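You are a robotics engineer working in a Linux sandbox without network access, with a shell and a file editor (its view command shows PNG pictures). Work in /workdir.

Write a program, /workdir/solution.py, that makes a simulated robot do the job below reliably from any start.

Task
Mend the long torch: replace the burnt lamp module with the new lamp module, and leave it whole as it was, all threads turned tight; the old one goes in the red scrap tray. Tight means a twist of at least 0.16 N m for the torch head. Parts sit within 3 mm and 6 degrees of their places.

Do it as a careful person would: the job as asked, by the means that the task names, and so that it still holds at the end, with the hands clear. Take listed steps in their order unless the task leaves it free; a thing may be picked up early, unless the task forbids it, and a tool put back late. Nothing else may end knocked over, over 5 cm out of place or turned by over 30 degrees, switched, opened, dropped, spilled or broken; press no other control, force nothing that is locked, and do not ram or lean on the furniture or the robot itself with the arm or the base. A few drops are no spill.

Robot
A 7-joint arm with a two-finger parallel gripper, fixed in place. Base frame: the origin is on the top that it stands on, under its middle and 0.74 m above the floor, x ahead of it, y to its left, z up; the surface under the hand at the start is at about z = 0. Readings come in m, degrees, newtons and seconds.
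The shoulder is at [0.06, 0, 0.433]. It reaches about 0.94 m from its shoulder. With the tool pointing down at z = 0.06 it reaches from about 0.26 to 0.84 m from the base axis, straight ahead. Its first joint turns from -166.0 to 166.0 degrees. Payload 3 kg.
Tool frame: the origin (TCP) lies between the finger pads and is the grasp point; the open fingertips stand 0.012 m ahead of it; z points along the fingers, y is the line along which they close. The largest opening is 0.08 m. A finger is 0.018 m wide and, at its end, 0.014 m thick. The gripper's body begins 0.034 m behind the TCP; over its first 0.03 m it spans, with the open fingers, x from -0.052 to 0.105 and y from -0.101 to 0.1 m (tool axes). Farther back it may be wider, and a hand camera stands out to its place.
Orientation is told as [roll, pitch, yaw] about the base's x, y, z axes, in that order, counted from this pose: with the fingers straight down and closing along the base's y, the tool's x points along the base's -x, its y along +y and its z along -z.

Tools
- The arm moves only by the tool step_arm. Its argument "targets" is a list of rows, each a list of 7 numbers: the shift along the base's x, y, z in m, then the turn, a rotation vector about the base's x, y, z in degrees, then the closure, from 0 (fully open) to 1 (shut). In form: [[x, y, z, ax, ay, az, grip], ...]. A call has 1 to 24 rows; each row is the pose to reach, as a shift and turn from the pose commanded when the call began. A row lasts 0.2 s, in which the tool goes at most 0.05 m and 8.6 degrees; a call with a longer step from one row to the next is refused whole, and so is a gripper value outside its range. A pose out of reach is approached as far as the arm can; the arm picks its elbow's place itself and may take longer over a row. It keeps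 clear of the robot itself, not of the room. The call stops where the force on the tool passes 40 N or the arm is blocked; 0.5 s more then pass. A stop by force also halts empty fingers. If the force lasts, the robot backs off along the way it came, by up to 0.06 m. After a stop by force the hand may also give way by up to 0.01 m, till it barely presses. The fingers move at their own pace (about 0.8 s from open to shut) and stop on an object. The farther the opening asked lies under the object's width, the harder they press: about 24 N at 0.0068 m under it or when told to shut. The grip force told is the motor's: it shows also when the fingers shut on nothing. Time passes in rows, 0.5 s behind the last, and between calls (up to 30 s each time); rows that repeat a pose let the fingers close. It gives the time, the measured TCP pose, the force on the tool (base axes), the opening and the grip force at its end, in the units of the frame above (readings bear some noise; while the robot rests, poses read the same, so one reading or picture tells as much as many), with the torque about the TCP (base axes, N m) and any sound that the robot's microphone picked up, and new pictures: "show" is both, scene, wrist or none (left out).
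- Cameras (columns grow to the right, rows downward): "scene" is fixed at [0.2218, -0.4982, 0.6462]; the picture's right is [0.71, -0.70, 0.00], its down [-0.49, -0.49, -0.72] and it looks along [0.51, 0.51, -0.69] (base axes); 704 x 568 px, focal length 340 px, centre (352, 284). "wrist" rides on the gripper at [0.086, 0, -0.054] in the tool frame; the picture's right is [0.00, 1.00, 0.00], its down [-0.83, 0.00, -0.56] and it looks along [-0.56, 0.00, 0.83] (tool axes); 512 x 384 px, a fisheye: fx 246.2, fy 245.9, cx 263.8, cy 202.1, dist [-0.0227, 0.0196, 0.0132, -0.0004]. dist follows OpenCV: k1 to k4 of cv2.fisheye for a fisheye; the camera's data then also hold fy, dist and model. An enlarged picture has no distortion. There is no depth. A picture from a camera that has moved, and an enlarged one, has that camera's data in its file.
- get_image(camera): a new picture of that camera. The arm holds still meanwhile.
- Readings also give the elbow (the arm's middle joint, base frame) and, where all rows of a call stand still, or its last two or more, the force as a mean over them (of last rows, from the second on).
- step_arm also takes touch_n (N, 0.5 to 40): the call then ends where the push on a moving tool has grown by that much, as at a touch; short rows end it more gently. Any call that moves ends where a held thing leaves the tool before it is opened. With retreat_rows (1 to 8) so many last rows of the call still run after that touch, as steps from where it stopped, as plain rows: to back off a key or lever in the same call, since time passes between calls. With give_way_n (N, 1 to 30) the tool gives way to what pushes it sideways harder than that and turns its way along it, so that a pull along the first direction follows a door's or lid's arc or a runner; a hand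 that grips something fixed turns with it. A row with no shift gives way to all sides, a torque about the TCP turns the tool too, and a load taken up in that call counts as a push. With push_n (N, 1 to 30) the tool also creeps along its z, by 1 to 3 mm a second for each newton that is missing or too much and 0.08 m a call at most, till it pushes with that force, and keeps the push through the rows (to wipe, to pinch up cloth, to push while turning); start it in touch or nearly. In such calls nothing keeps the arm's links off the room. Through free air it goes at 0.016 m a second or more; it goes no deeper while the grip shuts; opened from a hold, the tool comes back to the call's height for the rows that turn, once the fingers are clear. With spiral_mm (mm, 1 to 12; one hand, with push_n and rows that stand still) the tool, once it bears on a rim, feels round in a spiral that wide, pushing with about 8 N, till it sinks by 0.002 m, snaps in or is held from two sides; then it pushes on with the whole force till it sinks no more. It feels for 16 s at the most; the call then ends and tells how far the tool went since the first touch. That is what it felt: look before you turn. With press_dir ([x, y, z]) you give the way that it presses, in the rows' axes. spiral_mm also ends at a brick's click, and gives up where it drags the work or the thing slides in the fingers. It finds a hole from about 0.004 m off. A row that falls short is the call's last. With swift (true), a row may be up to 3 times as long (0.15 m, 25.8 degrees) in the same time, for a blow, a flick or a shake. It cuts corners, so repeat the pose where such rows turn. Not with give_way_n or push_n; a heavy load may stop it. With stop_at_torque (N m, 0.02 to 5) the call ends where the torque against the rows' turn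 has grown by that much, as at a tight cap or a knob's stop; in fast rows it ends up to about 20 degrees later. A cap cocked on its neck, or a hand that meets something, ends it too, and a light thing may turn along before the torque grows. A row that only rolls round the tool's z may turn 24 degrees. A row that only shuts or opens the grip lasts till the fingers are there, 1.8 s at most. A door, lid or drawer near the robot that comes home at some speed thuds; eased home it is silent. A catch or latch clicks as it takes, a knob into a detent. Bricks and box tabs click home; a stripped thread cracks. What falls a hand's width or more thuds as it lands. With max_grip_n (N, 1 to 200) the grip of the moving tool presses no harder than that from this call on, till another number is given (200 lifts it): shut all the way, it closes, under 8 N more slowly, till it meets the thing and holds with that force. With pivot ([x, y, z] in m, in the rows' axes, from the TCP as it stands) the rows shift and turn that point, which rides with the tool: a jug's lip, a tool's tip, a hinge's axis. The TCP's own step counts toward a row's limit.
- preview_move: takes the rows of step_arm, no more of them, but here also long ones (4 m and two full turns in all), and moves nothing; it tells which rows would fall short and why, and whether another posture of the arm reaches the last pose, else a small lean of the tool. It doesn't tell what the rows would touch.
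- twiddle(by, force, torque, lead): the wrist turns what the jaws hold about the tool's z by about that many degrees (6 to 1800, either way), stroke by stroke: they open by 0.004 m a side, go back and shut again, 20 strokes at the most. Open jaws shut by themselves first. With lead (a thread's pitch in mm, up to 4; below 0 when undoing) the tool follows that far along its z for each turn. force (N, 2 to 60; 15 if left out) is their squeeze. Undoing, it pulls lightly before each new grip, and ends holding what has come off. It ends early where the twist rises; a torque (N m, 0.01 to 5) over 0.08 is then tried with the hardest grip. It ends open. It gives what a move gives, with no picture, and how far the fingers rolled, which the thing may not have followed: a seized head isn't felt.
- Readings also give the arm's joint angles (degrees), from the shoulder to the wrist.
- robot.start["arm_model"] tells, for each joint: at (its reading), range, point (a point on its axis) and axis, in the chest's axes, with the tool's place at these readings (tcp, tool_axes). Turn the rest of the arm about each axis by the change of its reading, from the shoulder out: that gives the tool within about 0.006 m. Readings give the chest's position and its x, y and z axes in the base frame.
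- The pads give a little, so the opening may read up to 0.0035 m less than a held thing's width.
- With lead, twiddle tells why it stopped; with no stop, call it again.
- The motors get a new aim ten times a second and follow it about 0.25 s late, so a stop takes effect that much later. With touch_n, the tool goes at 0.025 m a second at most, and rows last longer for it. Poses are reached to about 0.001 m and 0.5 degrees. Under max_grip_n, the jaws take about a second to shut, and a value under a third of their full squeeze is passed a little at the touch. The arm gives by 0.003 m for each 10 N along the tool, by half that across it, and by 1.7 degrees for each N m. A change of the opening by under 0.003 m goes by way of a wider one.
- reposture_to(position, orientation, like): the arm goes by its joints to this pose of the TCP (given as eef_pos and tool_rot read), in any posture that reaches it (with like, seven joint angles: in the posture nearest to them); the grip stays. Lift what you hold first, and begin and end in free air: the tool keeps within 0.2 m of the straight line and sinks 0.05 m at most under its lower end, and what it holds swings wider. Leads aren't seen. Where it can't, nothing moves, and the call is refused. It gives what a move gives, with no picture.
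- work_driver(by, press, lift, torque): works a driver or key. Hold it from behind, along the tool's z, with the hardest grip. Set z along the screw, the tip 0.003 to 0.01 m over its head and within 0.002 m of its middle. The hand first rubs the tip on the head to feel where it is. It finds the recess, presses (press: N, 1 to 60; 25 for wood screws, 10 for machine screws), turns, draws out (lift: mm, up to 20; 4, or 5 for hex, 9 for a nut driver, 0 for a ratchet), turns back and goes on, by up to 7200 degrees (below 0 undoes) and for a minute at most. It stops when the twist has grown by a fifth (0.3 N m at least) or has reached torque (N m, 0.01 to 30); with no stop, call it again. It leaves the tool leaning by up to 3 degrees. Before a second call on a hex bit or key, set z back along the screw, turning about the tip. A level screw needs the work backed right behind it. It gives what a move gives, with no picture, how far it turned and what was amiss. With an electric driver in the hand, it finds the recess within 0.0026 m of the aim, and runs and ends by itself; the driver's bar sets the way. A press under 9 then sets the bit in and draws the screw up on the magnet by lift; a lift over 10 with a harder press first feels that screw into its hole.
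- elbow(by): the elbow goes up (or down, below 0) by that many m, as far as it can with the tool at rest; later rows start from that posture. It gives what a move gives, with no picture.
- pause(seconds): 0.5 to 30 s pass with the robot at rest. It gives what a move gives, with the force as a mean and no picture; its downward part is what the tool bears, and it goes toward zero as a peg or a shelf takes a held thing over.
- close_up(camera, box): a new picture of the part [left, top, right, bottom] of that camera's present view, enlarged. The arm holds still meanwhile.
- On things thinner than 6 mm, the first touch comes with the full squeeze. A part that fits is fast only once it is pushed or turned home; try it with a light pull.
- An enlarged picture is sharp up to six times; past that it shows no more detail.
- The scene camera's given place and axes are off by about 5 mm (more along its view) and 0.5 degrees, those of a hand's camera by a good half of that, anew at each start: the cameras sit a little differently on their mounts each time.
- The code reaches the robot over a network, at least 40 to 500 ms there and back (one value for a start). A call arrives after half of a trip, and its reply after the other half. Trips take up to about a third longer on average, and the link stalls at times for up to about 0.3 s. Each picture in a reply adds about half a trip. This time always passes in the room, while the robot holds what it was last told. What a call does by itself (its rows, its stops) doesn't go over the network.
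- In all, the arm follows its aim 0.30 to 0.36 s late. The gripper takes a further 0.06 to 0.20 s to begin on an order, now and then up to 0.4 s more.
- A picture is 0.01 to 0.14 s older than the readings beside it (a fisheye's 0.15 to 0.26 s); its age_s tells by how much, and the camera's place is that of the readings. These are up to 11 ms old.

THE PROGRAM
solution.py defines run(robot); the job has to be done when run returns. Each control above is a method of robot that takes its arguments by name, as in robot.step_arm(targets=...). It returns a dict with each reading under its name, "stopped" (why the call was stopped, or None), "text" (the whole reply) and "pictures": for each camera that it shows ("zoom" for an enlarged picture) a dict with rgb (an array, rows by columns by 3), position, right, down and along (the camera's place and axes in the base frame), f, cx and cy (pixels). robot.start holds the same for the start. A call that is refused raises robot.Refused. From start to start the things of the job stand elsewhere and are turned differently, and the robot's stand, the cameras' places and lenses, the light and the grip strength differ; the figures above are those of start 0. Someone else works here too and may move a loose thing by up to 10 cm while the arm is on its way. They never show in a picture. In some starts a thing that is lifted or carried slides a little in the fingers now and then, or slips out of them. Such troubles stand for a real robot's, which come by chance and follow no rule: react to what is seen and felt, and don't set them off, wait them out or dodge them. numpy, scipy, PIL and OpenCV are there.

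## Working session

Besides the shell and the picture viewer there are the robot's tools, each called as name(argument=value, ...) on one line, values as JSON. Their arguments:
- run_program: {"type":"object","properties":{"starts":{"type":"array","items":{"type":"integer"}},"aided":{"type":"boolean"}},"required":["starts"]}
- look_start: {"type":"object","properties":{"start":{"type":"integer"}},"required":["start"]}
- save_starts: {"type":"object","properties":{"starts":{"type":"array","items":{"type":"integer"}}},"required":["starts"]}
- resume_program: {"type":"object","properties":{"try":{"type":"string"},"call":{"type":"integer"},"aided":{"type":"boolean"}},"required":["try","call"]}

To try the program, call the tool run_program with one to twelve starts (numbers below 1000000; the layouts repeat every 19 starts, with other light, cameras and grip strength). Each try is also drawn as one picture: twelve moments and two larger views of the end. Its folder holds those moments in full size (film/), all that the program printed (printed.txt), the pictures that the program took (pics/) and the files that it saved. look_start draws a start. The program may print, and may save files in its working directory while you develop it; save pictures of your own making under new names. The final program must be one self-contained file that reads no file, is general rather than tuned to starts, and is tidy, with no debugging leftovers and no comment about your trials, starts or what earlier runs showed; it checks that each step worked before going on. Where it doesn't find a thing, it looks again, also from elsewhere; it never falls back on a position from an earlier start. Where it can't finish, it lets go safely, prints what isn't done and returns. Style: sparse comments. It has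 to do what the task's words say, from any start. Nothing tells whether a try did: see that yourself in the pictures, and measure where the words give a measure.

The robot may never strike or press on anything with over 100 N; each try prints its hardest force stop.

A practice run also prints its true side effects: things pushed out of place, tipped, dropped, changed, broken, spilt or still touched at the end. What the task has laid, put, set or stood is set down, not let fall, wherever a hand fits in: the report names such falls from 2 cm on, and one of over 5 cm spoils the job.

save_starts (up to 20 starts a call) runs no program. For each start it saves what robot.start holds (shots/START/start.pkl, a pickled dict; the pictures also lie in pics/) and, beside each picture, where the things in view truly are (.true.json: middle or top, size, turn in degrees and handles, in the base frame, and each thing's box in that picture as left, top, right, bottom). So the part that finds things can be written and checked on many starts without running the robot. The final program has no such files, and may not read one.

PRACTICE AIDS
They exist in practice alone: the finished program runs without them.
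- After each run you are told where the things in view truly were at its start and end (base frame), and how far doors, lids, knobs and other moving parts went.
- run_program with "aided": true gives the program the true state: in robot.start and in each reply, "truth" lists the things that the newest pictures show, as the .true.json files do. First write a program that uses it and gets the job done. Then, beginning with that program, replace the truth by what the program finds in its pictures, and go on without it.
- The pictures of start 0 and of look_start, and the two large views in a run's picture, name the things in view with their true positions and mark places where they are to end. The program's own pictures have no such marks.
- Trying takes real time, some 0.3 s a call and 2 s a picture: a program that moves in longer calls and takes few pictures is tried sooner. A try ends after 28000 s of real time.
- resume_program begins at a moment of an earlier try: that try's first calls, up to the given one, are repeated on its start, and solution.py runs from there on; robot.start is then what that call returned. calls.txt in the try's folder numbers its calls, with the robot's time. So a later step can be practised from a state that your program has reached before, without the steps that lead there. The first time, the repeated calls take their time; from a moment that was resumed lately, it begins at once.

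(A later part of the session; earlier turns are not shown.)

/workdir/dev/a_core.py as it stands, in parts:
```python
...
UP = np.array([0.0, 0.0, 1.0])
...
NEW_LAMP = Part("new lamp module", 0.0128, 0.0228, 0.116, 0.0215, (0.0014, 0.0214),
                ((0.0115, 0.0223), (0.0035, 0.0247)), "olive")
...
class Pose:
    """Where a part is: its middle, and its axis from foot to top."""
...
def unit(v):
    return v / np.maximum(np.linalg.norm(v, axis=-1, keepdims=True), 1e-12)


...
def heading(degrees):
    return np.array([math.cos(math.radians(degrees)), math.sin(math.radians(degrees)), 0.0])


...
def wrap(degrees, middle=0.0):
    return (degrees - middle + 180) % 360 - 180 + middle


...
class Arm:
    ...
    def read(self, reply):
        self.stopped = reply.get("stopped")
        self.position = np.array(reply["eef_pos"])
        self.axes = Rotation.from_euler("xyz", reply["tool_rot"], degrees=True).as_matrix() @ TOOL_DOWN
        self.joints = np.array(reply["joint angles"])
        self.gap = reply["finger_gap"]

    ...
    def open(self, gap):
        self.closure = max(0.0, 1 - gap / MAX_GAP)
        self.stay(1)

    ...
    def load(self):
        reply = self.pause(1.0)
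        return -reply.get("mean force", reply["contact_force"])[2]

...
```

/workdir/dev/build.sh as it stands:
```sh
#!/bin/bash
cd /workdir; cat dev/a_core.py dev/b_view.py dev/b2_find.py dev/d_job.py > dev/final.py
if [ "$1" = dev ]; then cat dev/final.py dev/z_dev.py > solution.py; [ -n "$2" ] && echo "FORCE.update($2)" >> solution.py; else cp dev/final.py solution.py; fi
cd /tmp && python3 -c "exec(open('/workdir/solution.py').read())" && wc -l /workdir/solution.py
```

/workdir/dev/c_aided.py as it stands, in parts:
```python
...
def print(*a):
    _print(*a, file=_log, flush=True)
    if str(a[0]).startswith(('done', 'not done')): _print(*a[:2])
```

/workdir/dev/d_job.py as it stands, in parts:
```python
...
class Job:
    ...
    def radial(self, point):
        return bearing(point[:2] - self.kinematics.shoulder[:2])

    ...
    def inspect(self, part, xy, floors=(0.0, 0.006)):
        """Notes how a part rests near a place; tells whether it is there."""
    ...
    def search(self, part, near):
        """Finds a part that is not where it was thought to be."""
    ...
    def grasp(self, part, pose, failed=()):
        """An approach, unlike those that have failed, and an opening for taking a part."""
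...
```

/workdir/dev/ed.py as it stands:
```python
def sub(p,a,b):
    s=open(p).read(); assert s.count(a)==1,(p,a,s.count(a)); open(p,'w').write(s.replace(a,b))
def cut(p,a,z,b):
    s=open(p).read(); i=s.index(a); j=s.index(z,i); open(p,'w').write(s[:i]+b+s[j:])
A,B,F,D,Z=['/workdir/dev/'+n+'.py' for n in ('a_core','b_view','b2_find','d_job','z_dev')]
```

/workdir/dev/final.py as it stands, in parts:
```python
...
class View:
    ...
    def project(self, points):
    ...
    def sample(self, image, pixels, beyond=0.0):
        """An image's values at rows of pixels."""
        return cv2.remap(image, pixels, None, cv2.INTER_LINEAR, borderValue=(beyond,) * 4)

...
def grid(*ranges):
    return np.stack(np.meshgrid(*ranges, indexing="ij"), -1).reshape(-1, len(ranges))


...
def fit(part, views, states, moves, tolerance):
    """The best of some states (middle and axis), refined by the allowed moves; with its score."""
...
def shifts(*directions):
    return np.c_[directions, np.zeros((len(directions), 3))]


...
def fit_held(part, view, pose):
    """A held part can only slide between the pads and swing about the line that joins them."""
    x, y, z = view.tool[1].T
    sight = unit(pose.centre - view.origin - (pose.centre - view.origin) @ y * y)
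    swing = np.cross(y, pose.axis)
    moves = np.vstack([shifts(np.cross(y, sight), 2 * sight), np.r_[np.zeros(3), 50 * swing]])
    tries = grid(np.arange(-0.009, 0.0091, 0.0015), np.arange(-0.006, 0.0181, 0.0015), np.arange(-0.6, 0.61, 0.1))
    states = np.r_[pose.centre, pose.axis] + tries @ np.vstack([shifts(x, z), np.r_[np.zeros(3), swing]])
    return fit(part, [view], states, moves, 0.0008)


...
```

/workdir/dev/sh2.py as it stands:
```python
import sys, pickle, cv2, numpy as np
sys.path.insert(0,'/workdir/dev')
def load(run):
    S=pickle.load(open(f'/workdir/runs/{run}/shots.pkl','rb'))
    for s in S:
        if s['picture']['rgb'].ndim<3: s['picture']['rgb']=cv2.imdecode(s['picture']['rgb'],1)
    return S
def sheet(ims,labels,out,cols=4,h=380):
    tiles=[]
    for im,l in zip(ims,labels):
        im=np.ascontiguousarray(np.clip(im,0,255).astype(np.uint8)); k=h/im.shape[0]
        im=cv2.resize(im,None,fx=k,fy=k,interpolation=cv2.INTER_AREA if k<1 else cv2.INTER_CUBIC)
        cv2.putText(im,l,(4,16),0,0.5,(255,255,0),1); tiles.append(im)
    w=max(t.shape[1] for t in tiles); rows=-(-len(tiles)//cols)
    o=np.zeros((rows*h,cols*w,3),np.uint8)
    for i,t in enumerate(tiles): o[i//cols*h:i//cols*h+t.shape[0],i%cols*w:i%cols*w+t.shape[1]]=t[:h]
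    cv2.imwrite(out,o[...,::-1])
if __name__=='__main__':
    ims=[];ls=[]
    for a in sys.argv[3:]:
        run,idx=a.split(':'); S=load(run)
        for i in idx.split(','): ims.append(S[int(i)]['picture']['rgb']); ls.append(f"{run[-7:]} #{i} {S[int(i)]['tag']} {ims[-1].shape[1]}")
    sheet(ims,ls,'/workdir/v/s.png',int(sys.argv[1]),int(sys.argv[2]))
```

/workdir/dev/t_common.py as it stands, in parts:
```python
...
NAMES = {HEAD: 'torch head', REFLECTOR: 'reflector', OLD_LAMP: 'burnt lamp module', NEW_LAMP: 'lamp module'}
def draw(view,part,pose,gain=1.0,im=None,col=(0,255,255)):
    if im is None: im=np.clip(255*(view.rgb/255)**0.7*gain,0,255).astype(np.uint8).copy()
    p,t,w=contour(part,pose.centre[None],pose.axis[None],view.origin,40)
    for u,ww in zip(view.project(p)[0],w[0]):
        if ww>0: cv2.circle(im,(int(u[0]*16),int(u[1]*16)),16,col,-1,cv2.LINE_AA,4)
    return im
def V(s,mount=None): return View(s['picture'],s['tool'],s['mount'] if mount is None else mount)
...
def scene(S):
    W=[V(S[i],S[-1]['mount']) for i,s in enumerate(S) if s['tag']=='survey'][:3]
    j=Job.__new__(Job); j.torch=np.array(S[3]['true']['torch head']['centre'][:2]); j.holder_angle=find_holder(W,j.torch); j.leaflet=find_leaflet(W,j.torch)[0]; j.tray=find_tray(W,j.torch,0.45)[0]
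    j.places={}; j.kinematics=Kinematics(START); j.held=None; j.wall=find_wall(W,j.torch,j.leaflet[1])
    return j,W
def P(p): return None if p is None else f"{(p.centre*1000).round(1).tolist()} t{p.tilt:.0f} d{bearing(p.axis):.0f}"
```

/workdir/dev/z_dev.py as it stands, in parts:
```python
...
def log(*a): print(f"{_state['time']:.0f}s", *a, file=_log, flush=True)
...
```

```bash
cd /workdir; cat > dev/t_gr.py <<'E'
exec(open('/workdir/dev/t_common.py').read())
import re
byname={p.name:p for p in NAMES}
for run in sys.argv[1:]:
    try: S=load(run)
    except Exception: continue
    j,W=scene(S); last=None; idx=0
    for l in open(f'/workdir/runs/{run}/log.txt'):
        m=re.search(r'#(\d+)',l)
        if m: idx=int(m[1])
        m=re.search(r'inspected True \[(.*?)\] tilt (\d+) dir (-?\d+)',l)
        if m:
            t=float(m[2]); ax=math.sin(math.radians(t))*heading(float(m[3]))+math.cos(math.radians(t))*UP
            last=Pose(np.array(eval(m[1]))/1000,np.round(ax) if t in(0,180) else ax); at_=idx; continue
        m=re.search(r'grasp (.*?) (turn.*)',l)
        if m and last is not None and at_==idx:
            part=byname[m[1]]; s=S[idx]
            j.places={p:Pose(np.array(s['true'][n]['centre']),UP) for p,n in NAMES.items() if p is not part and n in s['true']}
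            t0=time.time()
            try: w,g=j.grasp(part,last); r=f'turn {wrap(w.yaw - j.radial(last.centre), 45):.0f} lean {w.lean} slanted {w.slanted} gap {g:.3f}'
            except Failure as e: r=str(e)
            print(run[1:3]+'/'+run[9:],part.name[:9],P(last),'SAME' if r==m[2] else f'{m[2]} -> {r}',f'{time.time()-t0:.1f}s',flush=True); last=None
E
cd runs; (python3 ../dev/t_gr.py 019_* > /tmp/mo1.txt 2>&1 &) ; python3 ../dev/t_gr.py 013_* 012_* > /tmp/mo2.txt 2>&1; sleep 5; cat /tmp/mo1.txt /tmp/mo2.txt | grep -v "SAME 0"
```

```text
19/120 torch hea [354.8, 234.3, 24.3] t90 d-63 turn 78 lean -25 slanted False gap 0.073 -> turn 79 lean -25 slanted False gap 0.073 0.1s
19/120 burnt lam [430.6, 321.0, 132.8] t54 d179 turn 138 lean 30 slanted False gap 0.042 -> turn 138 lean 0 slanted False gap 0.037 0.8s
19/120 new lamp  [517.4, 278.6, 11.4] t0 d0 SAME 3.0s
19/120 reflector [614.7, 302.0, 14.0] t0 d0 turn 30 lean 0 slanted False gap 0.061 -> turn 20 lean 0 slanted False gap 0.061 0.1s
19/121 reflector [293.1, 19.6, 14.0] t180 d-180 turn 85 lean -25 slanted True gap 0.061 -> turn 150 lean -25 slanted False gap 0.061 2.5s
19/122 burnt lam [240.2, -385.8, 15.4] t0 d0 turn 45 lean 30 slanted False gap 0.037 -> the hand does not fit round the burnt lamp module 6.0s
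19/123 torch hea [377.2, 43.2, 24.3] t90 d141 turn 134 lean 45 slanted False gap 0.073 -> turn 133 lean 0 slanted False gap 0.073 0.2s
19/124 new lamp  [467.3, 297.0, 15.4] t180 d-180 turn 45 lean 20 slanted False gap 0.042 -> turn 30 lean -25 slanted False gap 0.037 6.1s
19/124 new lamp  [267.7, 439.4, 11.4] t0 d0 SAME 7.3s
19/127 burnt lam [332.6, 319.9, 128.5] t161 d-6 turn 124 lean 10 slanted False gap 0.042 -> turn -56 lean 0 slanted False gap 0.037 0.8s
19/127 burnt lam [398.1, 129.0, 16.8] t90 d21 turn -0 lean 0 slanted False gap 0.042 -> turn 0 lean 0 slanted False gap 0.037 1.1s
19/129 reflector [566.6, 148.8, 27.5] t0 d0 turn 30 lean 0.0 slanted False gap 0.061 -> the hand does not fit round the reflector 6.5s
19/129 new lamp  [592.9, 177.6, 16.9] t49 d66 turn 47 lean 10 slanted False gap 0.037 -> turn 48 lean 10 slanted False gap 0.037 4.2s
19/132 reflector [311.4, 312.5, 14.0] t0 d0 SAME 13.8s
19/132 burnt lam [453.7, 183.4, 11.4] t0 d0 SAME 1.2s
13/50 new lamp  [223.1, -395.2, 8.3] t0 d0 SAME 1.2s
13/61 new lamp  [436.7, -124.8, 12.8] t90 d-142 SAME 2.1s
13/65 torch hea [279.5, -178.7, 24.3] t90 d120 turn 148 lean -10 slanted False gap 0.073 -> turn 147 lean -10 slanted False gap 0.073 2.2s
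13/66 new lamp  [517.8, 339.4, 12.8] t90 d-107 SAME 1.3s
12/48 new lamp  [361.9, 372.0, 11.0] t0 d0 turn 25 lean 0 slanted False gap 0.042 -> turn 30 lean 0 slanted False gap 0.042 2.9s
12/60 reflector [516.2, 295.7, 14.0] t0 d0 SAME 3.6s
12/60 reflector [516.1, 295.9, 14.0] t0 d0 SAME 3.6s
12/60 reflector [516.1, 296.0, 14.0] t0 d0 SAME 3.4s
12/60 reflector [516.2, 295.6, 14.0] t0 d0 SAME 3.4s
12/64 torch hea [355.2, -148.7, 25.1] t90 d-152 turn 54 lean -25 slanted False gap 0.073 -> turn 55 lean -25 slanted False gap 0.073 0.0s
12/64 reflector [410.7, 57.3, 14.0] t0 d0 SAME 3.5s
12/64 reflector [410.6, 57.3, 14.0] t0 d0 SAME 3.6s
12/64 reflector [410.8, 57.6, 14.0] t0 d0 SAME 3.5s
12/64 reflector [410.9, 57.3, 14.0] t0 d0 SAME 3.6s
12/64 reflector [410.7, 57.3, 14.0] t0 d0 SAME 3.3s
```

```bash
cd /workdir/runs; python3 - <<'E'
import re,glob,numpy as np
n=0
for f in sorted(glob.glob('01[39]_*/log.txt')):
    for l in open(f):
        m=re.search(r'held #(\d+) (.*?) moved (\[.*?\]) (\[.*?\]) tilt (\d+) dir (-?\d+) q (\S+) true (\[.*?\]) tilt (\d+)',l)
        if m and 'STALE' not in l:
            n+=1
            e=np.array(eval(m[4]))-1000*np.array(eval(m[8]))
            if abs(int(m[5])-int(m[9]))>4 or np.linalg.norm(e[:2])>1.6 or float(m[7])<0.42: print(f[:12],l.strip()[:170],e.round(1))
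print(n)
E
```

```text
013_start63/ 314s   held #37 new lamp module moved [-0.4, 0.0, 1.6] [434.3, 321.4, 184.7] tilt 7 dir 84 q 0.42 true [0.434, 0.32, 0.187] tilt 0 yaw -25.0 [ 0.3  1.4 -2.3]
013_start63/ 320s   held #38 new lamp module moved [-0.1, -0.0, -0.1] [433.3, 319.4, 138.7] tilt 1 dir -78 q 0.43 true [0.433, 0.318, 0.14] tilt 7 yaw -25.0 [ 0.3  1.4 -1.3]
013_start65/ 295s   held #32 torch head moved [1.1, -0.0, 0.6] [82.9, -443.7, 62.4] tilt 89 dir -56 q 0.66 true [0.084, -0.445, 0.063] tilt 90 yaw 34.0 [-1.1  1.3 -0.6]
013_start66/ 437s   held #47 new lamp module moved [-2.0, -0.0, 0.7] [515.8, 342.4, 53.5] tilt 90 dir -95 q 0.61 true [0.516, 0.34, 0.054] tilt 90 yaw 173.0 [-0.2  2.4 -0.5]
019_start120 214s   held #25 torch head moved [0.1, -0.0, 2.2] [300.3, 317.9, 101.7] tilt 14 dir -77 q 0.68 true [0.3, 0.32, 0.104] tilt 20 yaw 68.0 [ 0.3 -2.1 -2.3]
019_start120 327s   held #38 burnt lamp module moved [2.0, -0.0, 0.0] [720.5, 349.0, 104.8] tilt 0 dir -90 q 0.41 true [0.721, 0.349, 0.106] tilt 1 yaw -95.0 [-0.5  0.  -1.2]
019_start121 631s   held #87 reflector moved [-0.1, -0.0, 1.3] [377.8, 64.8, 57.3] tilt 86 dir -110 q 0.68 true [0.377, 0.063, 0.058] tilt 90 yaw -20.0 [ 0.8  1.8 -0.7]
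019_start124 308s   held #41 burnt lamp module moved [2.2, 0.0, -1.5] [466.7, 294.6, 106.8] tilt 167 dir 76 q 0.53 true [0.467, 0.295, 0.106] tilt 180 yaw -122.0 [-0.3 -0.4  0.8]
019_start124 460s   held #58 new lamp module moved [0.8, 0.0, -2.0] [234.3, 318.8, 187.8] tilt 1 dir -73 q 0.61 true [0.234, 0.318, 0.187] tilt 180 yaw -7.0 [0.3 0.8 0.8]
019_start124 465s   held #59 new lamp module moved [0.5, 0.0, -0.3] [233.9, 318.9, 139.9] tilt 0 dir -137 q 0.54 true [0.234, 0.319, 0.138] tilt 179 yaw -7.0 [-0.1 -0.1  1.9]
019_start125 252s   held #28 torch head moved [0.5, -0.0, 1.2] [372.8, 33.6, 102.4] tilt 15 dir -58 q 0.67 true [0.372, 0.035, 0.104] tilt 20 yaw 57.0 [ 0.8 -1.4 -1.6]
019_start127 606s   held #84 burnt lamp module moved [6.5, 0.0, -5.5] [215.2, 199.9, 333.7] tilt 100 dir -11 q 0.42 true [0.223, 0.2, 0.329] tilt 90 yaw 79.0 [-7.8 -0.1  4.7]
019_start127 627s   held #86 burnt lamp module moved [-2.8, 0.0, 2.6] [560.3, 194.3, 85.3] tilt 60 dir 51 q 0.35 true [0.562, 0.199, 0.085] tilt 65 yaw 137.0 [-1.7 -4.7  0.3]
019_start129 204s   held #23 torch head moved [6.7, -0.0, 6.8] [639.8, 141.2, 54.5] tilt 66 dir -84 q 0.57 true [0.639, 0.143, 0.063] tilt 90 yaw 6.0 [ 0.8 -1.8 -8.5]
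019_start129 222s   held #25 torch head moved [-5.1, -0.0, -4.3] [536.4, 156.2, 81.7] tilt 17 dir -15 q 0.72 true [0.534, 0.157, 0.084] tilt 24 yaw 38.0 [ 2.4 -0.8 -2.3]
019_start132 743s   held #90 torch head moved [1.7, 0.0, 2.9] [500.7, 290.7, 61.4] tilt 82 dir 147 q 0.67 true [0.5, 0.291, 0.065] tilt 90 yaw 57.0 [ 0.7 -0.3 -3.6]
019_start200 262s   held #29 new lamp module moved [-0.8, -0.0, 1.5] [433.8, 321.2, 184.9] tilt 8 dir 86 q 0.44 true [0.434, 0.32, 0.187] tilt 0 yaw -25.0 [-0.2  1.2 -2.1]
019_start200 266s   held #30 new lamp module moved [0.7, 0.0, -1.0] [433.8, 318.7, 140.1] tilt 2 dir -89 q 0.46 true [0.434, 0.318, 0.141] tilt 8 yaw -25.0 [-0.2  0.7 -0.9]
019_start200 271s   held #32 new lamp module moved [-1.1, -0.0, 1.3] [433.8, 321.4, 185.1] tilt 1 dir 82 q 0.44 true [0.434, 0.319, 0.187] tilt 6 yaw -25.0 [-0.2  2.4 -1.9]
019_start200 278s   held #33 new lamp module moved [0.6, -0.0, -0.9] [433.0, 318.8, 138.9] tilt 1 dir -98 q 0.45 true [0.433, 0.318, 0.14] tilt 7 yaw -24.0 [ 0.   0.8 -1.1]
019_start200 283s   held #35 new lamp module moved [-0.7, -0.0, 1.0] [434.3, 320.8, 185.7] tilt 2 dir 86 q 0.44 true [0.434, 0.319, 0.187] tilt 6 yaw -25.0 [ 0.3  1.8 -1.3]
019_start200 290s   held #36 new lamp module moved [1.9, 0.0, -1.4] [433.8, 317.4, 139.9] tilt 1 dir -94 q 0.45 true [0.434, 0.318, 0.141] tilt 8 yaw -24.0 [-0.2 -0.6 -1.1]
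019_start200 292s   held #37 new lamp module moved [-2.0, 0.0, 2.4] [434.0, 320.4, 139.0] tilt 1 dir -94 q 0.44 true [0.434, 0.318, 0.141] tilt 8 yaw -24.0 [ 0.   2.4 -2. ]
271
```

```bash
cd /workdir; grep -n "grasp new" runs/019_start2001/log.txt; cat > dev/t_h.py <<'E'
exec(open('/workdir/dev/t_common.py').read())
S=load('019_start2001'); ims=[];ls=[]
for i,tilt in ((29,0),(30,8),(33,7)):
    s=S[i]; v=V(s); t=s['true']['lamp module']; pos,ax=v.tool
    lean=math.degrees(math.atan2(ax[2,0],-ax[2,2]))
    up=Pose(np.array(t['centre'])+[0,0,-0.0007],UP)
    p,q=fit_held(NEW_LAMP,v,up); print(i,lean,P(p),q,t)
    ims+= [np.clip(255*(v.rgb/255)**0.7,0,255).astype(np.uint8), draw(v,NEW_LAMP,p)]; ls+=[str(i),'fit']
    x,y,z=ax.T; sight=unit(up.centre-v.origin-(up.centre-v.origin)@y*y)
    for sw in np.arange(-12,13,3):
        a=Rotation.from_rotvec(sw*y,degrees=True).apply(UP)
        tries=grid(np.arange(-0.005,0.005,0.0005),np.arange(-0.005,0.005,0.0005)); st=np.r_[up.centre,a]+tries@shifts(x,z)
        pp,qq=fit(NEW_LAMP,[v],st,shifts(np.cross(y,sight),2*sight),0.0008); print('   ',sw,P(pp),round(qq,3))
import inspect; sheet(ims,ls,2,420) if 'H' in str(inspect.signature(sheet)) or True else None
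E
python3 dev/t_h.py; grep -n "def sheet" -A8 dev/sh2.py
```

```text
47:229s grasp new lamp module turn 30 lean -25 slanted True gap 0.042
68:308s grasp new lamp module turn 30 lean 0 slanted False gap 0.042
29 -24.700033129493814 [434.0, 319.9, 185.5] t6 d85 0.42347032033784826 {'name': 'lamp module', 'centre': [0.434, 0.32, 0.187], 'size': [0.026, 0.026, 0.024], 'yaw': -25.0, 'tilt': 0, 'foot_top_z': [0.174, 0.199]}
    -12 [434.5, 326.7, 189.8] t12 d-95 0.229
    -9 [434.0, 320.2, 186.4] t9 d-95 0.266
    -6 [434.2, 321.9, 185.3] t6 d-95 0.311
    -3 [434.0, 320.1, 186.0] t3 d-95 0.376
    0 [434.0, 319.7, 185.8] t0 d0 0.42
    3 [434.1, 321.0, 184.9] t3 d85 0.35
    6 [434.0, 320.1, 185.6] t6 d85 0.418
    9 [434.0, 320.4, 184.8] t9 d85 0.396
    12 [434.0, 320.2, 184.3] t12 d85 0.342
30 -32.70015869216131 [434.1, 319.2, 140.0] t2 d-94 0.41630658040788965 {'name': 'lamp module', 'centre': [0.434, 0.318, 0.141], 'size': [0.026, 0.026, 0.024], 'yaw': -25.0, 'tilt': 8, 'foot_top_z': [0.127, 0.156]}
    -12 [434.1, 319.5, 140.7] t12 d-94 0.354
    -9 [434.1, 318.9, 140.5] t9 d-94 0.459
    -6 [434.2, 320.0, 139.8] t6 d-94 0.385
    -3 [434.2, 320.6, 139.2] t3 d-94 0.413
    0 [434.0, 317.7, 139.6] t0 d0 0.409
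    3 [434.0, 318.0, 139.0] t3 d86 0.383
    6 [434.0, 318.1, 138.4] t6 d86 0.359
    9 [434.0, 318.3, 137.7] t9 d86 0.354
    12 [434.0, 317.5, 137.1] t12 d86 0.381
33 -32.30003941547065 [433.3, 322.1, 137.6] t32 d86 0.4582065554750349 {'name': 'lamp module', 'centre': [0.433, 0.318, 0.14], 'size': [0.026, 0.026, 0.024], 'yaw': -24.0, 'tilt': 7, 'foot_top_z': [0.126, 0.154]}
    -12 [433.1, 319.0, 139.5] t12 d-94 0.34
    -9 [433.0, 318.1, 139.4] t9 d-94 0.472
    -6 [433.1, 318.9, 138.9] t6 d-94 0.4
    -3 [433.2, 320.9, 138.0] t3 d-94 0.401
    0 [433.1, 319.3, 138.5] t0 d0 0.443
    3 [433.0, 318.3, 138.0] t3 d86 0.386
    6 [433.1, 318.9, 136.9] t6 d86 0.379
    9 [433.1, 318.9, 136.4] t9 d86 0.404
    12 [433.1, 319.0, 135.9] t12 d86 0.42
8:def sheet(ims,labels,out,cols=4,h=380):
9-    tiles=[]
10-    for im,l in zip(ims,labels):
11-        im=np.ascontiguousarray(np.clip(im,0,255).astype(np.uint8)); k=h/im.shape[0]
12-        im=cv2.resize(im,None,fx=k,fy=k,interpolation=cv2.INTER_AREA if k<1 else cv2.INTER_CUBIC)
13-        cv2.putText(im,l,(4,16),0,0.5,(255,255,0),1); tiles.append(im)
14-    w=max(t.shape[1] for t in tiles); rows=-(-len(tiles)//cols)
15-    o=np.zeros((rows*h,cols*w,3),np.uint8)
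16-    for i,t in enumerate(tiles): o[i//cols*h:i//cols*h+t.shape[0],i%cols*w:i%cols*w+t.shape[1]]=t[:h]Traceback (most recent call last):
  File "/workdir/dev/t_h.py", line 14, in <module>
    import inspect; sheet(ims,ls,2,420) if 'H' in str(inspect.signature(sheet)) or True else None
                    ~~~~~^^^^^^^^^^^^^^
  File "/workdir/dev/sh2.py", line 17, in sheet
    cv2.imwrite(out,o[...,::-1])
    ~~~~~~~~~~~^^^^^^^^^^^^^^^^^
cv2.error: OpenCV(4.12.0) :-1: error: (-5:Bad argument) in function 'imwrite'
> Overload resolution failed:
>  - Expected 'filename' to be a str or path-like object
>  - Expected 'filename' to be a str or path-like object
```

```bash
cd /workdir; sed -i '$d' dev/t_h.py; echo "sheet(ims,ls,'/workdir/v/s.png',4,400)" >> dev/t_h.py; python3 dev/t_h.py >/dev/null
```

```text
(no output)
```

View /workdir/v/s.png

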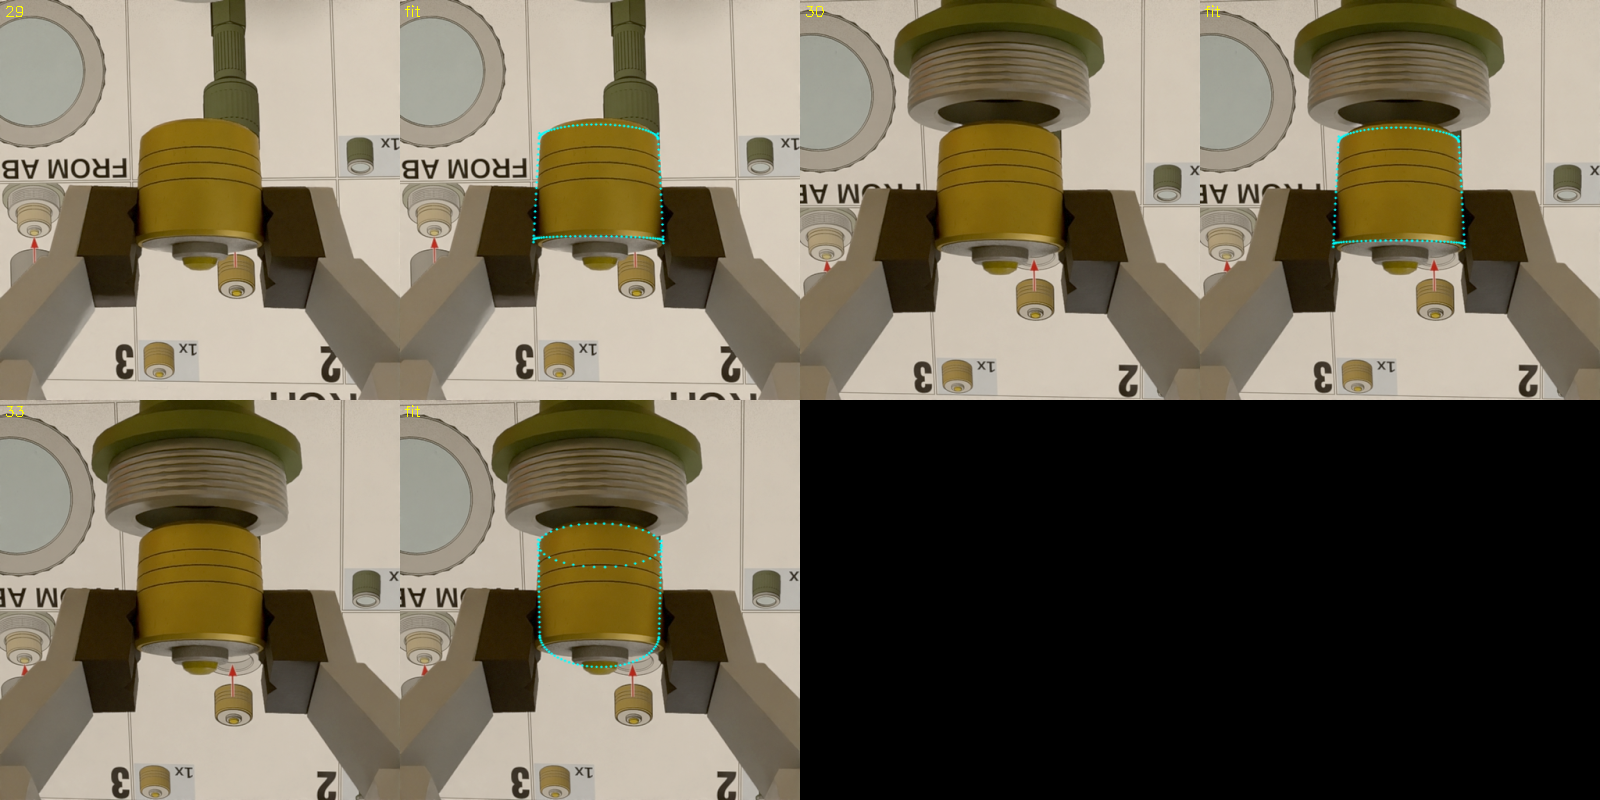

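```bash
cd /workdir; cat > dev/t_hs.py <<'E'
# gathers held views
exec(open('/workdir/dev/t_common.py').read())
import re
out=[]
for run in sorted(r.split('/')[-1] for r in glob.glob('/workdir/runs/01[239]_*')):
    try: S=pickle.load(open(f'/workdir/runs/{run}/shots.pkl','rb'))
    except Exception: continue
    for l in open(f'/workdir/runs/{run}/log.txt'):
        m=re.search(r'held #(\d+) (.*?) moved (\[.*?\]) (\[.*?\]) tilt (\d+) dir (-?\d+) q (\S+) true (\[.*?\]) tilt (\d+)',l)
        if not m or 'STALE' in l: continue
        c=np.array(eval(m[4]))/1000; t=float(m[5]); ax=math.sin(math.radians(t))*heading(float(m[6]))+math.cos(math.radians(t))*UP
        s=dict(S[int(m[1])]); s.pop('true')
        out.append(dict(run=run,i=int(m[1]),name=m[2],c=c,prev=c-s['tool'][1]@np.array(eval(m[3]))/1000,ax=ax,q=float(m[7]),tc=np.array(eval(m[8])),tt=float(m[9]),shot=s))
pickle.dump(out,open('/workdir/dev/helds.pkl','wb')); print(len(out))
hs=np.arange(0.0,0.0232,0.0004); prof=[]
for d in out:
    if d['name']!='new lamp module' or d['tt']>0 or d['ax'][2]<0.9997: continue
    s=d['shot']; s['picture']['rgb']=cv2.imdecode(s['picture']['rgb'],1); v=V(s)
    tw=unit((v.origin-d['c'])*[1,1,0]); sd=np.cross(UP,tw); a=np.linspace(-0.9,0.9,30)[None,:,None]
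    ring=0.0128*(np.cos(a)*tw+np.sin(a)*sd)
    g=[v.sample(v.rgb,v.project(d['c']+ring+(h-0.0114)*UP))[0,:,1].mean() for h in np.arange(0,0.0228,0.0001)]
    g=np.array(g); dip=g-cv2.medianBlur(g.astype(np.uint8)[None],15)[0]
    print(d['run'],d['i'],round(float(unit(v.origin-d['c'])[2]),2),[round(k*0.1,1) for k in range(20,200) if dip[k]<-3 and dip[k]==dip[k-8:k+8].min()])
E
python3 dev/t_hs.py
```

```text
357
012_start39 29 0.6 [6.4, 9.5, 12.5]
012_start48 36 0.6 [6.6, 9.7, 12.6]
012_start48 37 0.61 [6.6, 9.6, 12.7]
012_start50 29 0.62 [6.7, 9.7, 12.7]
012_start50 30 0.62 [6.8, 9.8, 12.8]
012_start51 31 0.58 [6.5, 9.6, 12.6]
012_start60 29 0.64 [6.6, 9.6, 12.6]
012_start62 29 0.58 [6.5, 9.5, 12.5]
012_start64 59 0.64 [6.6, 9.6, 12.6]
013_start42 49 0.58 [6.2, 9.2, 12.3]
013_start48 29 0.83 [6.2, 9.2, 12.3]
013_start50 38 0.62 [6.3, 9.3, 12.3]
013_start50 39 0.62 [6.4, 9.4, 12.4]
013_start51 29 0.58 [6.2, 9.2, 12.2]
013_start60 38 0.63 [6.2, 9.2, 12.2]
013_start61 54 0.58 [6.3, 9.2, 12.3]
013_start64 56 0.62 [6.3, 9.3, 12.3]
013_start66 53 0.61 [6.2, 9.2, 12.3]
013_start71 29 0.6 [6.3, 9.3, 12.3]
013_start73 29 0.59 [6.3, 9.3, 12.3]
019_start115 29 0.6 [6.4, 9.3, 12.3]
019_start115 30 0.61 [6.3, 9.3, 12.4]
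019_start120 52 0.74 [6.2, 9.2, 12.2]
019_start120 53 0.75 [6.5, 9.6, 12.6]
019_start121 97 0.6 [6.3, 9.3, 12.3]
019_start123 33 0.6 [6.3, 9.3, 12.3]
019_start123 34 0.61 [6.4, 9.5, 12.5]
019_start125 41 0.74 [6.2, 9.2, 12.3]
019_start125 42 0.74 [6.5, 9.5, 12.6]
019_start132 54 0.6 [6.3, 9.3, 12.3]
019_start132 55 0.61 [6.4, 9.4, 12.5]
019_start2001 39 0.24 [6.4, 9.3, 12.3]
019_start2001 43 0.59 [6.4, 9.4, 12.4]
```

```bash
cd /workdir; cat > dev/t_h2.py <<'E'
exec(open('/workdir/dev/t_common.py').read())
H=pickle.load(open('/workdir/dev/helds.pkl','rb')); by={p.name:p for p in NAMES}
G=replace(NEW_LAMP,rings=NEW_LAMP.rings+tuple((0.0128,h) for h in (0.0063,0.0093,0.0123)))
for d in H:
    if d['name']!='new lamp module': continue
    s=d['shot']; s['picture']['rgb']=cv2.imdecode(s['picture']['rgb'],1); v=V(s)
    ax=UP if d['tt']<10 else d['ax']; y=v.tool[1][:,1]; ax=unit(ax-ax@y*y)
    o=[]
    for part in (NEW_LAMP,G):
        p,q=fit_held(part,v,Pose(d['prev'],ax)); o.append(f"{((p.centre-d['tc'])*1000).round(1)} t{p.tilt:.1f} q{q:.2f}".ljust(32))
    print((d['run'][1:3]+'/'+d['run'][9:]+'#'+str(d['i'])).ljust(11),f"face {unit(v.origin-d['c'])@d['ax']:.2f} true t{d['tt']:.0f}",*o)
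E
python3 dev/t_h2.py
```

```text
12/39#29    face 0.61 true t0 [ 0.5 -0.5 -1.1] t0.7 q0.61      [ 0.4 -1.1 -0.8] t0.6 q0.58     
12/39#30    face 0.61 true t1 [ 0.1  0.  -0.5] t0.4 q0.58      [ 0.  -0.4 -0.3] t0.4 q0.56     
12/39#32    face 0.60 true t1 [ 0.2  0.2 -1.2] t0.3 q0.60      [ 0.1 -0.1 -1. ] t0.2 q0.57     
12/39#33    face 0.61 true t1 [ 0.5 -0.1 -0.5] t0.4 q0.59      [ 0.5 -0.5 -0.3] t0.4 q0.57     
12/48#36    face 0.62 true t0 [-0.2  0.4 -0.6] t0.7 q0.59      [-0.1  0.2 -0.5] t0.5 q0.57     
12/48#37    face 0.61 true t0 [-0.3 -0.1 -0.6] t0.1 q0.59      [-0.1 -0.5 -0.4] t0.2 q0.55     
12/50#29    face 0.62 true t0 [ 0.2  0.2 -1.2] t0.3 q0.57      [-0.   0.2 -1.1] t0.3 q0.55     
12/50#30    face 0.62 true t0 [ 0.3  0.  -1. ] t0.3 q0.59      [ 0.1  0.  -0.9] t0.2 q0.56     
12/51#31    face 0.59 true t0 [-0.3  0.5 -1. ] t0.7 q0.58      [-0.2 -0.2 -0.7] t0.5 q0.54     
12/51#32    face 0.59 true t1 [ 0.2  0.8 -2. ] t0.2 q0.54      [ 0.1  1.6 -2.4] t0.3 q0.50     
12/60#29    face 0.65 true t0 [-0.3  0.  -1.2] t0.5 q0.60      [-0.3 -0.5 -0.9] t0.3 q0.58     
12/60#30    face 0.65 true t1 [-0.1 -0.5 -1.2] t0.3 q0.60      [-0.1 -0.8 -1.1] t0.3 q0.59     
12/61#36    face 0.59 true t180 [-0.4  0.   0.6] t0.5 q0.55      [-0.   0.3  0.4] t0.4 q0.44     
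12/61#37    face 0.59 true t179 [-0.2 -0.1  1.8] t0.4 q0.57      [0.2 0.2 1.5] t0.1 q0.44        
12/62#29    face 0.60 true t0 [-0.1  0.1 -1.1] t1.1 q0.57      [ 0.6 -0.5 -0.6] t0.9 q0.51     
12/62#30    face 0.60 true t1 [ 0.4  0.3 -1.4] t0.2 q0.55      [-0.3  1.  -1.9] t0.0 q0.49     
12/64#59    face 0.66 true t0 [-0.2 -0.1 -0.8] t0.5 q0.62      [-0.6 -0.4 -0.4] t0.5 q0.59     
12/64#60    face 0.65 true t1 [ 0.1  0.3 -1. ] t0.2 q0.59      [ 0.1  0.3 -1. ] t0.2 q0.58     
13/42#49    face 0.59 true t0 [ 0.3  0.4 -1.8] t0.7 q0.55      [-0.2  0.1 -1.5] t0.6 q0.53     
13/42#50    face 0.58 true t1 [ 0.1  0.7 -1.7] t0.1 q0.60      [-0.2  0.5 -1.5] t0.2 q0.56     
13/48#29    face 0.83 true t0 [ 0.3  0.3 -2.1] t0.3 q0.59      [ 0.4 -0.  -1.7] t0.5 q0.54     
13/48#30    face 0.83 true t1 [ 0.2  0.4 -1.2] t0.2 q0.61      [ 0.2  0.3 -1.1] t0.1 q0.57     
13/50#38    face 0.62 true t0 [ 0.6  0.5 -2.1] t0.2 q0.63      [ 0.5  0.5 -2. ] t0.2 q0.61     
13/50#39    face 0.62 true t0 [ 0.1  0.  -1.1] t0.2 q0.61      [ 0.1  0.  -1.1] t0.3 q0.59     
13/51#29    face 0.59 true t0 [-0.3  0.6 -1.8] t0.8 q0.58      [-0.3  0.  -1.5] t0.8 q0.54     
13/51#30    face 0.59 true t1 [ 0.1  0.6 -1.6] t0.2 q0.56      [ 0.2 -0.2 -1.2] t0.6 q0.53     
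13/60#38    face 0.64 true t0 [-0.   0.  -1.5] t0.6 q0.61      [-0.  -0.4 -1.2] t0.5 q0.58     
13/60#39    face 0.64 true t1 [-0.2  0.4 -1.3] t0.2 q0.60      [-0.2  0.3 -1.2] t0.2 q0.57     
13/61#39    face 0.52 true t90 [-0.2  0.3  0.7] t91.1 q0.42     [0.  0.4 0.3] t90.5 q0.44       
13/61#41    face 0.53 true t75 [ 0.7 -0.2 -0.8] t75.6 q0.44     [ 0.7 -0.2 -0.9] t75.2 q0.45    
13/61#48    face 0.99 true t90 [1.5 0.  0.2] t90.4 q0.64        [ 1.4 -0.   0.3] t90.6 q0.68    
13/61#50    face 0.99 true t20 [-0.9 -0.5  2.2] t19.7 q0.51     [ 0.5 -0.2 -5.7] t19.3 q0.60    
13/61#54    face 0.59 true t0 [ 0.7  0.5 -1.9] t0.7 q0.54      [ 0.4  0.3 -1.7] t0.6 q0.52     
13/61#55    face 0.59 true t1 [ 0.6  0.6 -1.3] t0.3 q0.58      [ 0.3  0.4 -1.1] t0.5 q0.55     
13/63#37    face 0.14 true t0 [ 0.3  1.3 -2.2] t6.7 q0.43      [ 0.5  3.7 -3.7] t6.9 q0.48     
13/63#38    face 0.16 true t7 [ 0.3  1.3 -1.3] t0.7 q0.43      [ 0.2  0.6 -0.7] t8.4 q0.51     
13/64#56    face 0.63 true t0 [ 0.   0.1 -1.7] t0.6 q0.59      [-0.1 -0.  -1.6] t0.6 q0.56     
13/64#57    face 0.63 true t1 [-0.4 -0.1 -1.2] t0.1 q0.57      [-0.5 -0.2 -1.2] t0.1 q0.55     
13/66#47    face 0.93 true t90 [-0.2  2.2 -0.5] t89.5 q0.61     [ 0.3  7.6 -5.6] t73.5 q0.56    
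13/66#49    face 0.93 true t35 [ 0.5  0.8 -1.7] t34.5 q0.67     [ 0.5  0.7 -1.4] t34.7 q0.56    
13/66#53    face 0.62 true t0 [ 0.6  1.3 -1.6] t0.5 q0.63      [ 0.7  1.9 -2. ] t0.6 q0.57     
13/66#54    face 0.61 true t1 [ 0.8  0.7 -1.4] t0.4 q0.62      [ 0.7  0.4 -1.2] t0.4 q0.59     
13/71#29    face 0.61 true t0 [-0.3  0.4 -1.4] t0.7 q0.60      [-0.3 -0.4 -1. ] t0.4 q0.57     
13/71#30    face 0.61 true t1 [ 0.3  0.3 -1.1] t0.1 q0.59      [ 0.3 -0.3 -0.8] t0.2 q0.55     
13/73#29    face 0.60 true t0 [ 0.4  0.  -1.1] t0.7 q0.59      [ 0.   0.1 -0.9] t0.7 q0.56     
13/73#30    face 0.60 true t1 [-0.1 -0.2 -1.4] t0.2 q0.60      [-0.4 -0.1 -1.3] t0.3 q0.56     
19/115#29   face 0.62 true t0 [ 0.2  0.4 -1.4] t0.6 q0.60      [ 0.2 -0.1 -1.1] t0.5 q0.57     
19/115#30   face 0.61 true t0 [ 0.3  0.8 -1.6] t0.2 q0.61      [ 0.3  0.3 -1.4] t0.2 q0.58     
19/120#52   face 0.74 true t0 [ 0.2  0.2 -1.3] t0.3 q0.58      [ 0.2  0.1 -1.2] t0.3 q0.56     
19/120#53   face 0.75 true t0 [ 0.  -0.4 -1.6] t0.4 q0.59      [-0.  -0.5 -1.4] t0.4 q0.58     
19/121#97   face 0.61 true t0 [ 0.8  0.4 -1.2] t0.5 q0.56      [ 0.3  0.  -0.8] t0.3 q0.54     
19/121#98   face 0.60 true t1 [ 0.1 -0.1 -0.7] t0.1 q0.57      [-0.3 -0.4 -0.4] t0.2 q0.55     
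19/123#33   face 0.61 true t0 [ 0.3  0.2 -0.9] t0.5 q0.60      [ 0.2 -0.3 -0.6] t0.5 q0.55     
19/123#34   face 0.61 true t0 [-0.3  0.2 -1. ] t0.2 q0.59      [-0.4 -0.2 -0.8] t0.3 q0.55     
19/124#58   face 0.50 true t180 [0.3 0.7 0.8] t0.5 q0.61         [0.1 1.6 0.5] t0.7 q0.48        
19/124#59   face 0.49 true t179 [-0.1 -0.2  1.9] t0.1 q0.54      [-0.7  1.8  1. ] t0.6 q0.43     
19/125#41   face 0.74 true t0 [ 0.6 -0.1 -1.7] t0.4 q0.59      [ 0.1 -0.3 -1.3] t0.2 q0.56     
19/125#42   face 0.74 true t0 [-0.6 -0.2 -1.6] t0.3 q0.61      [-0.7 -0.3 -1.5] t0.2 q0.58     
19/132#54   face 0.61 true t0 [ 0.2  0.9 -1.7] t0.8 q0.58      [ 0.1  0.2 -1.2] t0.5 q0.55     
19/132#55   face 0.61 true t0 [ 0.3 -0.4 -1.3] t0.0 q0.60      [ 0.3 -0.5 -1.2] t0.0 q0.56     
19/2001#29  face 0.11 true t0 [-0.2  1.2 -2.2] t8.1 q0.44      [-0.3 -0.1 -1. ] t0.7 q0.49     
19/2001#30  face 0.15 true t8 [-0.2  0.6 -1. ] t1.8 q0.46      [-0.2  0.6 -0.5] t8.9 q0.52     
19/2001#32  face 0.13 true t6 [-0.2  2.5 -1.9] t1.5 q0.44      [-0.   4.5 -2.8] t0.5 q0.52     
19/2001#33  face 0.13 true t7 [ 0.   0.8 -1.1] t1.4 q0.45      [-0.1  0.  -0.6] t8.7 q0.52     
19/2001#35  face 0.11 true t6 [ 0.3  1.5 -1.2] t1.3 q0.45      [ 0.4  3.7 -2.1] t0.6 q0.51     
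19/2001#36  face 0.13 true t8 [-0.2 -0.5 -1.1] t1.3 q0.45      [-0.2 -0.2 -0.3] t9.0 q0.51     
19/2001#37  face 0.14 true t8 [-0.2 -0.4 -0.8] t2.0 q0.45      [ 0.1  3.4 -1.9] t1.4 q0.51     
19/2001#39  face 0.25 true t0 [-0.2  0.4 -1.6] t5.7 q0.41      [ 1.   3.7 -3.4] t6.4 q0.49     
19/2001#43  face 0.61 true t0 [-0.2 -0.1 -1.6] t0.5 q0.60      [-0.2 -0.5 -1.3] t0.4 q0.57     
19/2001#44  face 0.60 true t1 [ 0.2  0.1 -1.7] t0.2 q0.56      [ 0.2 -0.3 -1.4] t0.3 q0.53     
```

```bash
cd /workdir; python3 - <<'E'
exec(open('/workdir/dev/ed.py').read())
sub(F,'''    return fit(part, [view], states, moves, 0.0008)
''','''    slid = fit(part, [view], states[abs(tries[:, 2]) < 0.01], moves[:2], 0.0008)
    swung = fit(part, [view], states, moves, 0.0008)
    return swung if swung[1] > slid[1] + 0.04 else slid
''')
E
cat > dev/t_h2.py <<'E'
exec(open('/workdir/dev/t_common.py').read())
H=pickle.load(open('/workdir/dev/helds.pkl','rb')); by={p.name:p for p in NAMES}; E={}
for d in H:
    part=by[d['name']]
    s=d['shot']; s['picture']['rgb']=cv2.imdecode(s['picture']['rgb'],1); v=V(s); s['picture']['rgb']=None
    ax=UP if d['tt']<4 else d['ax']; y=v.tool[1][:,1]; ax=unit(ax-ax@y*y)
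    if 4<=d['tt']<10 and part is NEW_LAMP: ax=Rotation.from_rotvec(-d['tt']*y,degrees=True).apply(UP); ax=max((ax,ax*[-1,-1,1]),key=lambda a:-a[1])
    p,q=fit_held(part,v,Pose(d['prev'],ax)); e=(p.centre-d['tc'])*1000; e0=(d['c']-d['tc'])*1000
    E.setdefault(part.name,[]).append((np.linalg.norm(e[:2]),np.linalg.norm(e0[:2])))
    if np.linalg.norm(e[:2])>1.3 or 3<abs(p.tilt-d['tt'])<170 or abs(unit(v.origin-d['c'])@d['ax'])<0.3: print((d['run'][1:3]+'/'+d['run'][9:]+'#'+str(d['i'])).ljust(11),part.name[:9],f"face {unit(v.origin-d['c'])@d['ax']:.2f} true t{d['tt']:.0f}",f"{e.round(1)} t{p.tilt:.1f} q{q:.2f}".ljust(32),e0.round(1),d['q'])
for k,v in E.items(): print(k,len(v),np.median(v,0).round(2),np.percentile(v,90,axis=0).round(2))
E
python3 dev/t_h2.py
```

```text
12/64#44    torch hea face 1.00 true t90 [ 0.7  0.2 -3.1] t82.0 q0.61     [ 0.5  0.1 -3.1] 0.61
12/64#46    torch hea face 0.99 true t20 [ 0.1 -0.9 -0.3] t23.3 q0.77     [-0.3  0.6 -1.5] 0.74
13/48#19    reflector face 0.56 true t0 [ 0.6  1.4 -0.6] t0.1 q0.62      [ 0.6  1.2 -0.5] 0.63
13/50#19    reflector face 0.57 true t0 [ 1.3 -0.3 -0.6] t0.0 q0.58      [ 1.2 -0.3 -0.6] 0.59
13/61#48    new lamp  face 0.99 true t90 [ 1.5 -0.   0.2] t90.0 q0.63     [1.5 0.  0.2] 0.63
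13/63#37    new lamp  face 0.14 true t0 [ 0.3  0.8 -1.7] t0.2 q0.42      [ 0.3  1.4 -2.3] 0.42
13/63#38    new lamp  face 0.16 true t7 [ 0.2  0.7 -0.9] t7.0 q0.44      [ 0.3  1.4 -1.3] 0.43
13/64#41    torch hea face -0.09 true t90 [ 0.1 -0.7 -1.6] t89.0 q0.64     [ 0.1 -0.7 -1.7] 0.64
13/64#43    torch hea face -0.11 true t20 [ 0.5 -0.1 -1. ] t20.0 q0.71     [ 0.5 -0.1 -0.9] 0.72
13/64#68    reflector face 0.57 true t0 [ 1.3  0.7 -1. ] t0.0 q0.62      [ 1.1  0.6 -0.8] 0.63
13/65#32    torch hea face 0.99 true t90 [-1.1  1.3 -0.6] t89.0 q0.65     [-1.1  1.3 -0.6] 0.66
13/65#37    reflector face 0.54 true t0 [ 0.8 -1.1 -0.6] t0.0 q0.49      [ 0.5 -0.9 -0.5] 0.5
13/66#47    new lamp  face 0.93 true t90 [-0.2  2.5 -0.5] t90.0 q0.61     [-0.2  2.4 -0.5] 0.61
13/66#54    new lamp  face 0.61 true t1 [ 0.8  1.  -1.6] t0.2 q0.59      [ 0.8  0.8 -1.4] 0.62
13/66#58    reflector face 0.55 true t0 [ 0.8  1.3 -1.4] t0.1 q0.59      [ 0.7  0.9 -1.2] 0.61
19/120#25   torch hea face 1.00 true t20 [ 0.3 -2.  -2.3] t14.0 q0.68     [ 0.3 -2.1 -2.3] 0.68
19/120#38   burnt lam face 0.26 true t1 [-0.5 -0.1 -1.2] t0.1 q0.39      [-0.5  0.  -1.2] 0.41
19/120#65   reflector face 0.58 true t0 [ 0.6  1.3 -0.9] t0.2 q0.60      [ 0.6  1.3 -1. ] 0.61
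19/121#27   reflector face -0.16 true t180 [-0.7  0.3 -0.3] t179.0 q0.63    [-0.7  0.3 -0.3] 0.63
19/121#29   reflector face -0.18 true t110 [ 0.4 -0.1 -1.9] t110.0 q0.64    [ 0.4 -0.2 -2. ] 0.64
19/121#87   reflector face 1.00 true t90 [ 0.8  1.8 -0.7] t86.0 q0.67     [ 0.8  1.8 -0.7] 0.68
19/121#89   reflector face 1.00 true t20 [ 0.4 -0.6 -2.6] t16.0 q0.66     [ 0.4 -0.6 -2.6] 0.68
19/123#43   reflector face 0.55 true t0 [ 0.5  1.2 -0.7] t0.2 q0.62      [ 0.5  1.1 -0.6] 0.62
19/123#66   torch hea face -0.13 true t90 [ 0.4  0.  -0.5] t90.0 q0.64     [ 0.4  0.  -0.6] 0.64
19/123#68   torch hea face -0.14 true t20 [ 0.4  0.4 -0.6] t20.0 q0.68     [ 0.5  0.6 -0.5] 0.68
19/124#20   torch hea face 0.61 true t0 [-1.3 -0.1 -1.1] t0.1 q0.70      [-1.1  0.  -1.2] 0.72
19/124#41   burnt lam face -0.77 true t180 [-0.3 -0.3  0.8] t167.0 q0.52    [-0.3 -0.4  0.8] 0.53
19/125#28   torch hea face 1.00 true t20 [ 0.8 -1.3 -1.6] t15.0 q0.67     [ 0.8 -1.4 -1.6] 0.67
19/127#84   burnt lam face -0.90 true t90 [-7.8 -0.1  4.7] t100.0 q0.42    [-7.8 -0.1  4.7] 0.42
19/127#86   burnt lam face -0.76 true t65 [-1.5 -4.5  0.3] t60.0 q0.35     [-1.7 -4.7  0.3] 0.35
19/129#25   torch hea face 1.00 true t24 [ 2.3 -0.8 -2.4] t17.0 q0.71     [ 2.4 -0.8 -2.3] 0.72
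19/132#90   torch hea face 1.00 true t90 [ 0.6 -0.2 -3.5] t82.0 q0.66     [ 0.7 -0.3 -3.6] 0.67
19/2001#29  new lamp  face 0.11 true t0 [-0.4 -0.7 -1.1] t0.1 q0.43      [-0.2  1.2 -2.1] 0.44
19/2001#30  new lamp  face 0.15 true t8 [-0.2  0.6 -0.7] t8.0 q0.45      [-0.2  0.7 -0.9] 0.46
19/2001#32  new lamp  face 0.13 true t6 [-0.3  1.  -1.2] t6.0 q0.42      [-0.2  2.4 -1.9] 0.44
19/2001#33  new lamp  face 0.13 true t7 [-0.   0.6 -0.9] t7.0 q0.44      [ 0.   0.8 -1.1] 0.45
19/2001#35  new lamp  face 0.11 true t6 [ 0.2  0.2 -0.5] t6.0 q0.43      [ 0.3  1.8 -1.3] 0.44
19/2001#36  new lamp  face 0.13 true t8 [-0.2 -0.1 -0.5] t8.0 q0.44      [-0.2 -0.6 -1.1] 0.45
19/2001#37  new lamp  face 0.14 true t8 [-0.2  0.  -0.5] t8.0 q0.44      [ 0.   2.4 -2. ] 0.44
19/2001#39  new lamp  face 0.25 true t0 [-0.6 -0.7 -1.3] t0.2 q0.41      [-0.5 -0.5 -1. ] 0.44
torch head 137 [0.58 0.58] [1.04 1.1 ]
reflector 119 [0.84 0.76] [1.22 1.2 ]
burnt lamp module 31 [0.41 0.41] [0.76 0.92]
new lamp module 70 [0.45 0.6 ] [0.93 1.43]
```

```bash
cd /workdir; dev/build.sh dev "{120:[(HEAD,'out',0.3,20),(NEW_LAMP,'in',0.3,0)],121:[(REFLECTOR,'out',0.5,15),(HEAD,'in',0.5,20)],122:[(OLD_LAMP,'out',0.3,0),(REFLECTOR,'in',0.15,0)],123:[(NEW_LAMP,'in',0.1,0),(REFLECTOR,'in',0.0,0),(HEAD,'in',0.15,0)],124:[(OLD_LAMP,'out',0.85,0),(NEW_LAMP,'in',0.5,20)],125:[(HEAD,'out',0.8,0),(REFLECTOR,'in',0.5,-15)],126:[(REFLECTOR,'out',0.85,0),(OLD_LAMP,'out',0.0,20)],127:[(OLD_LAMP,'out',0.2,10),(NEW_LAMP,'in',0.2,10),(HEAD,'in',0.0,0)],129:[(HEAD,'out',0.5,0),(NEW_LAMP,'in',0.0,15)],132:[(REFLECTOR,'out',0.7,0),(HEAD,'in',0.3,-15)]}"
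```

```text
1609 /workdir/solution.py
```

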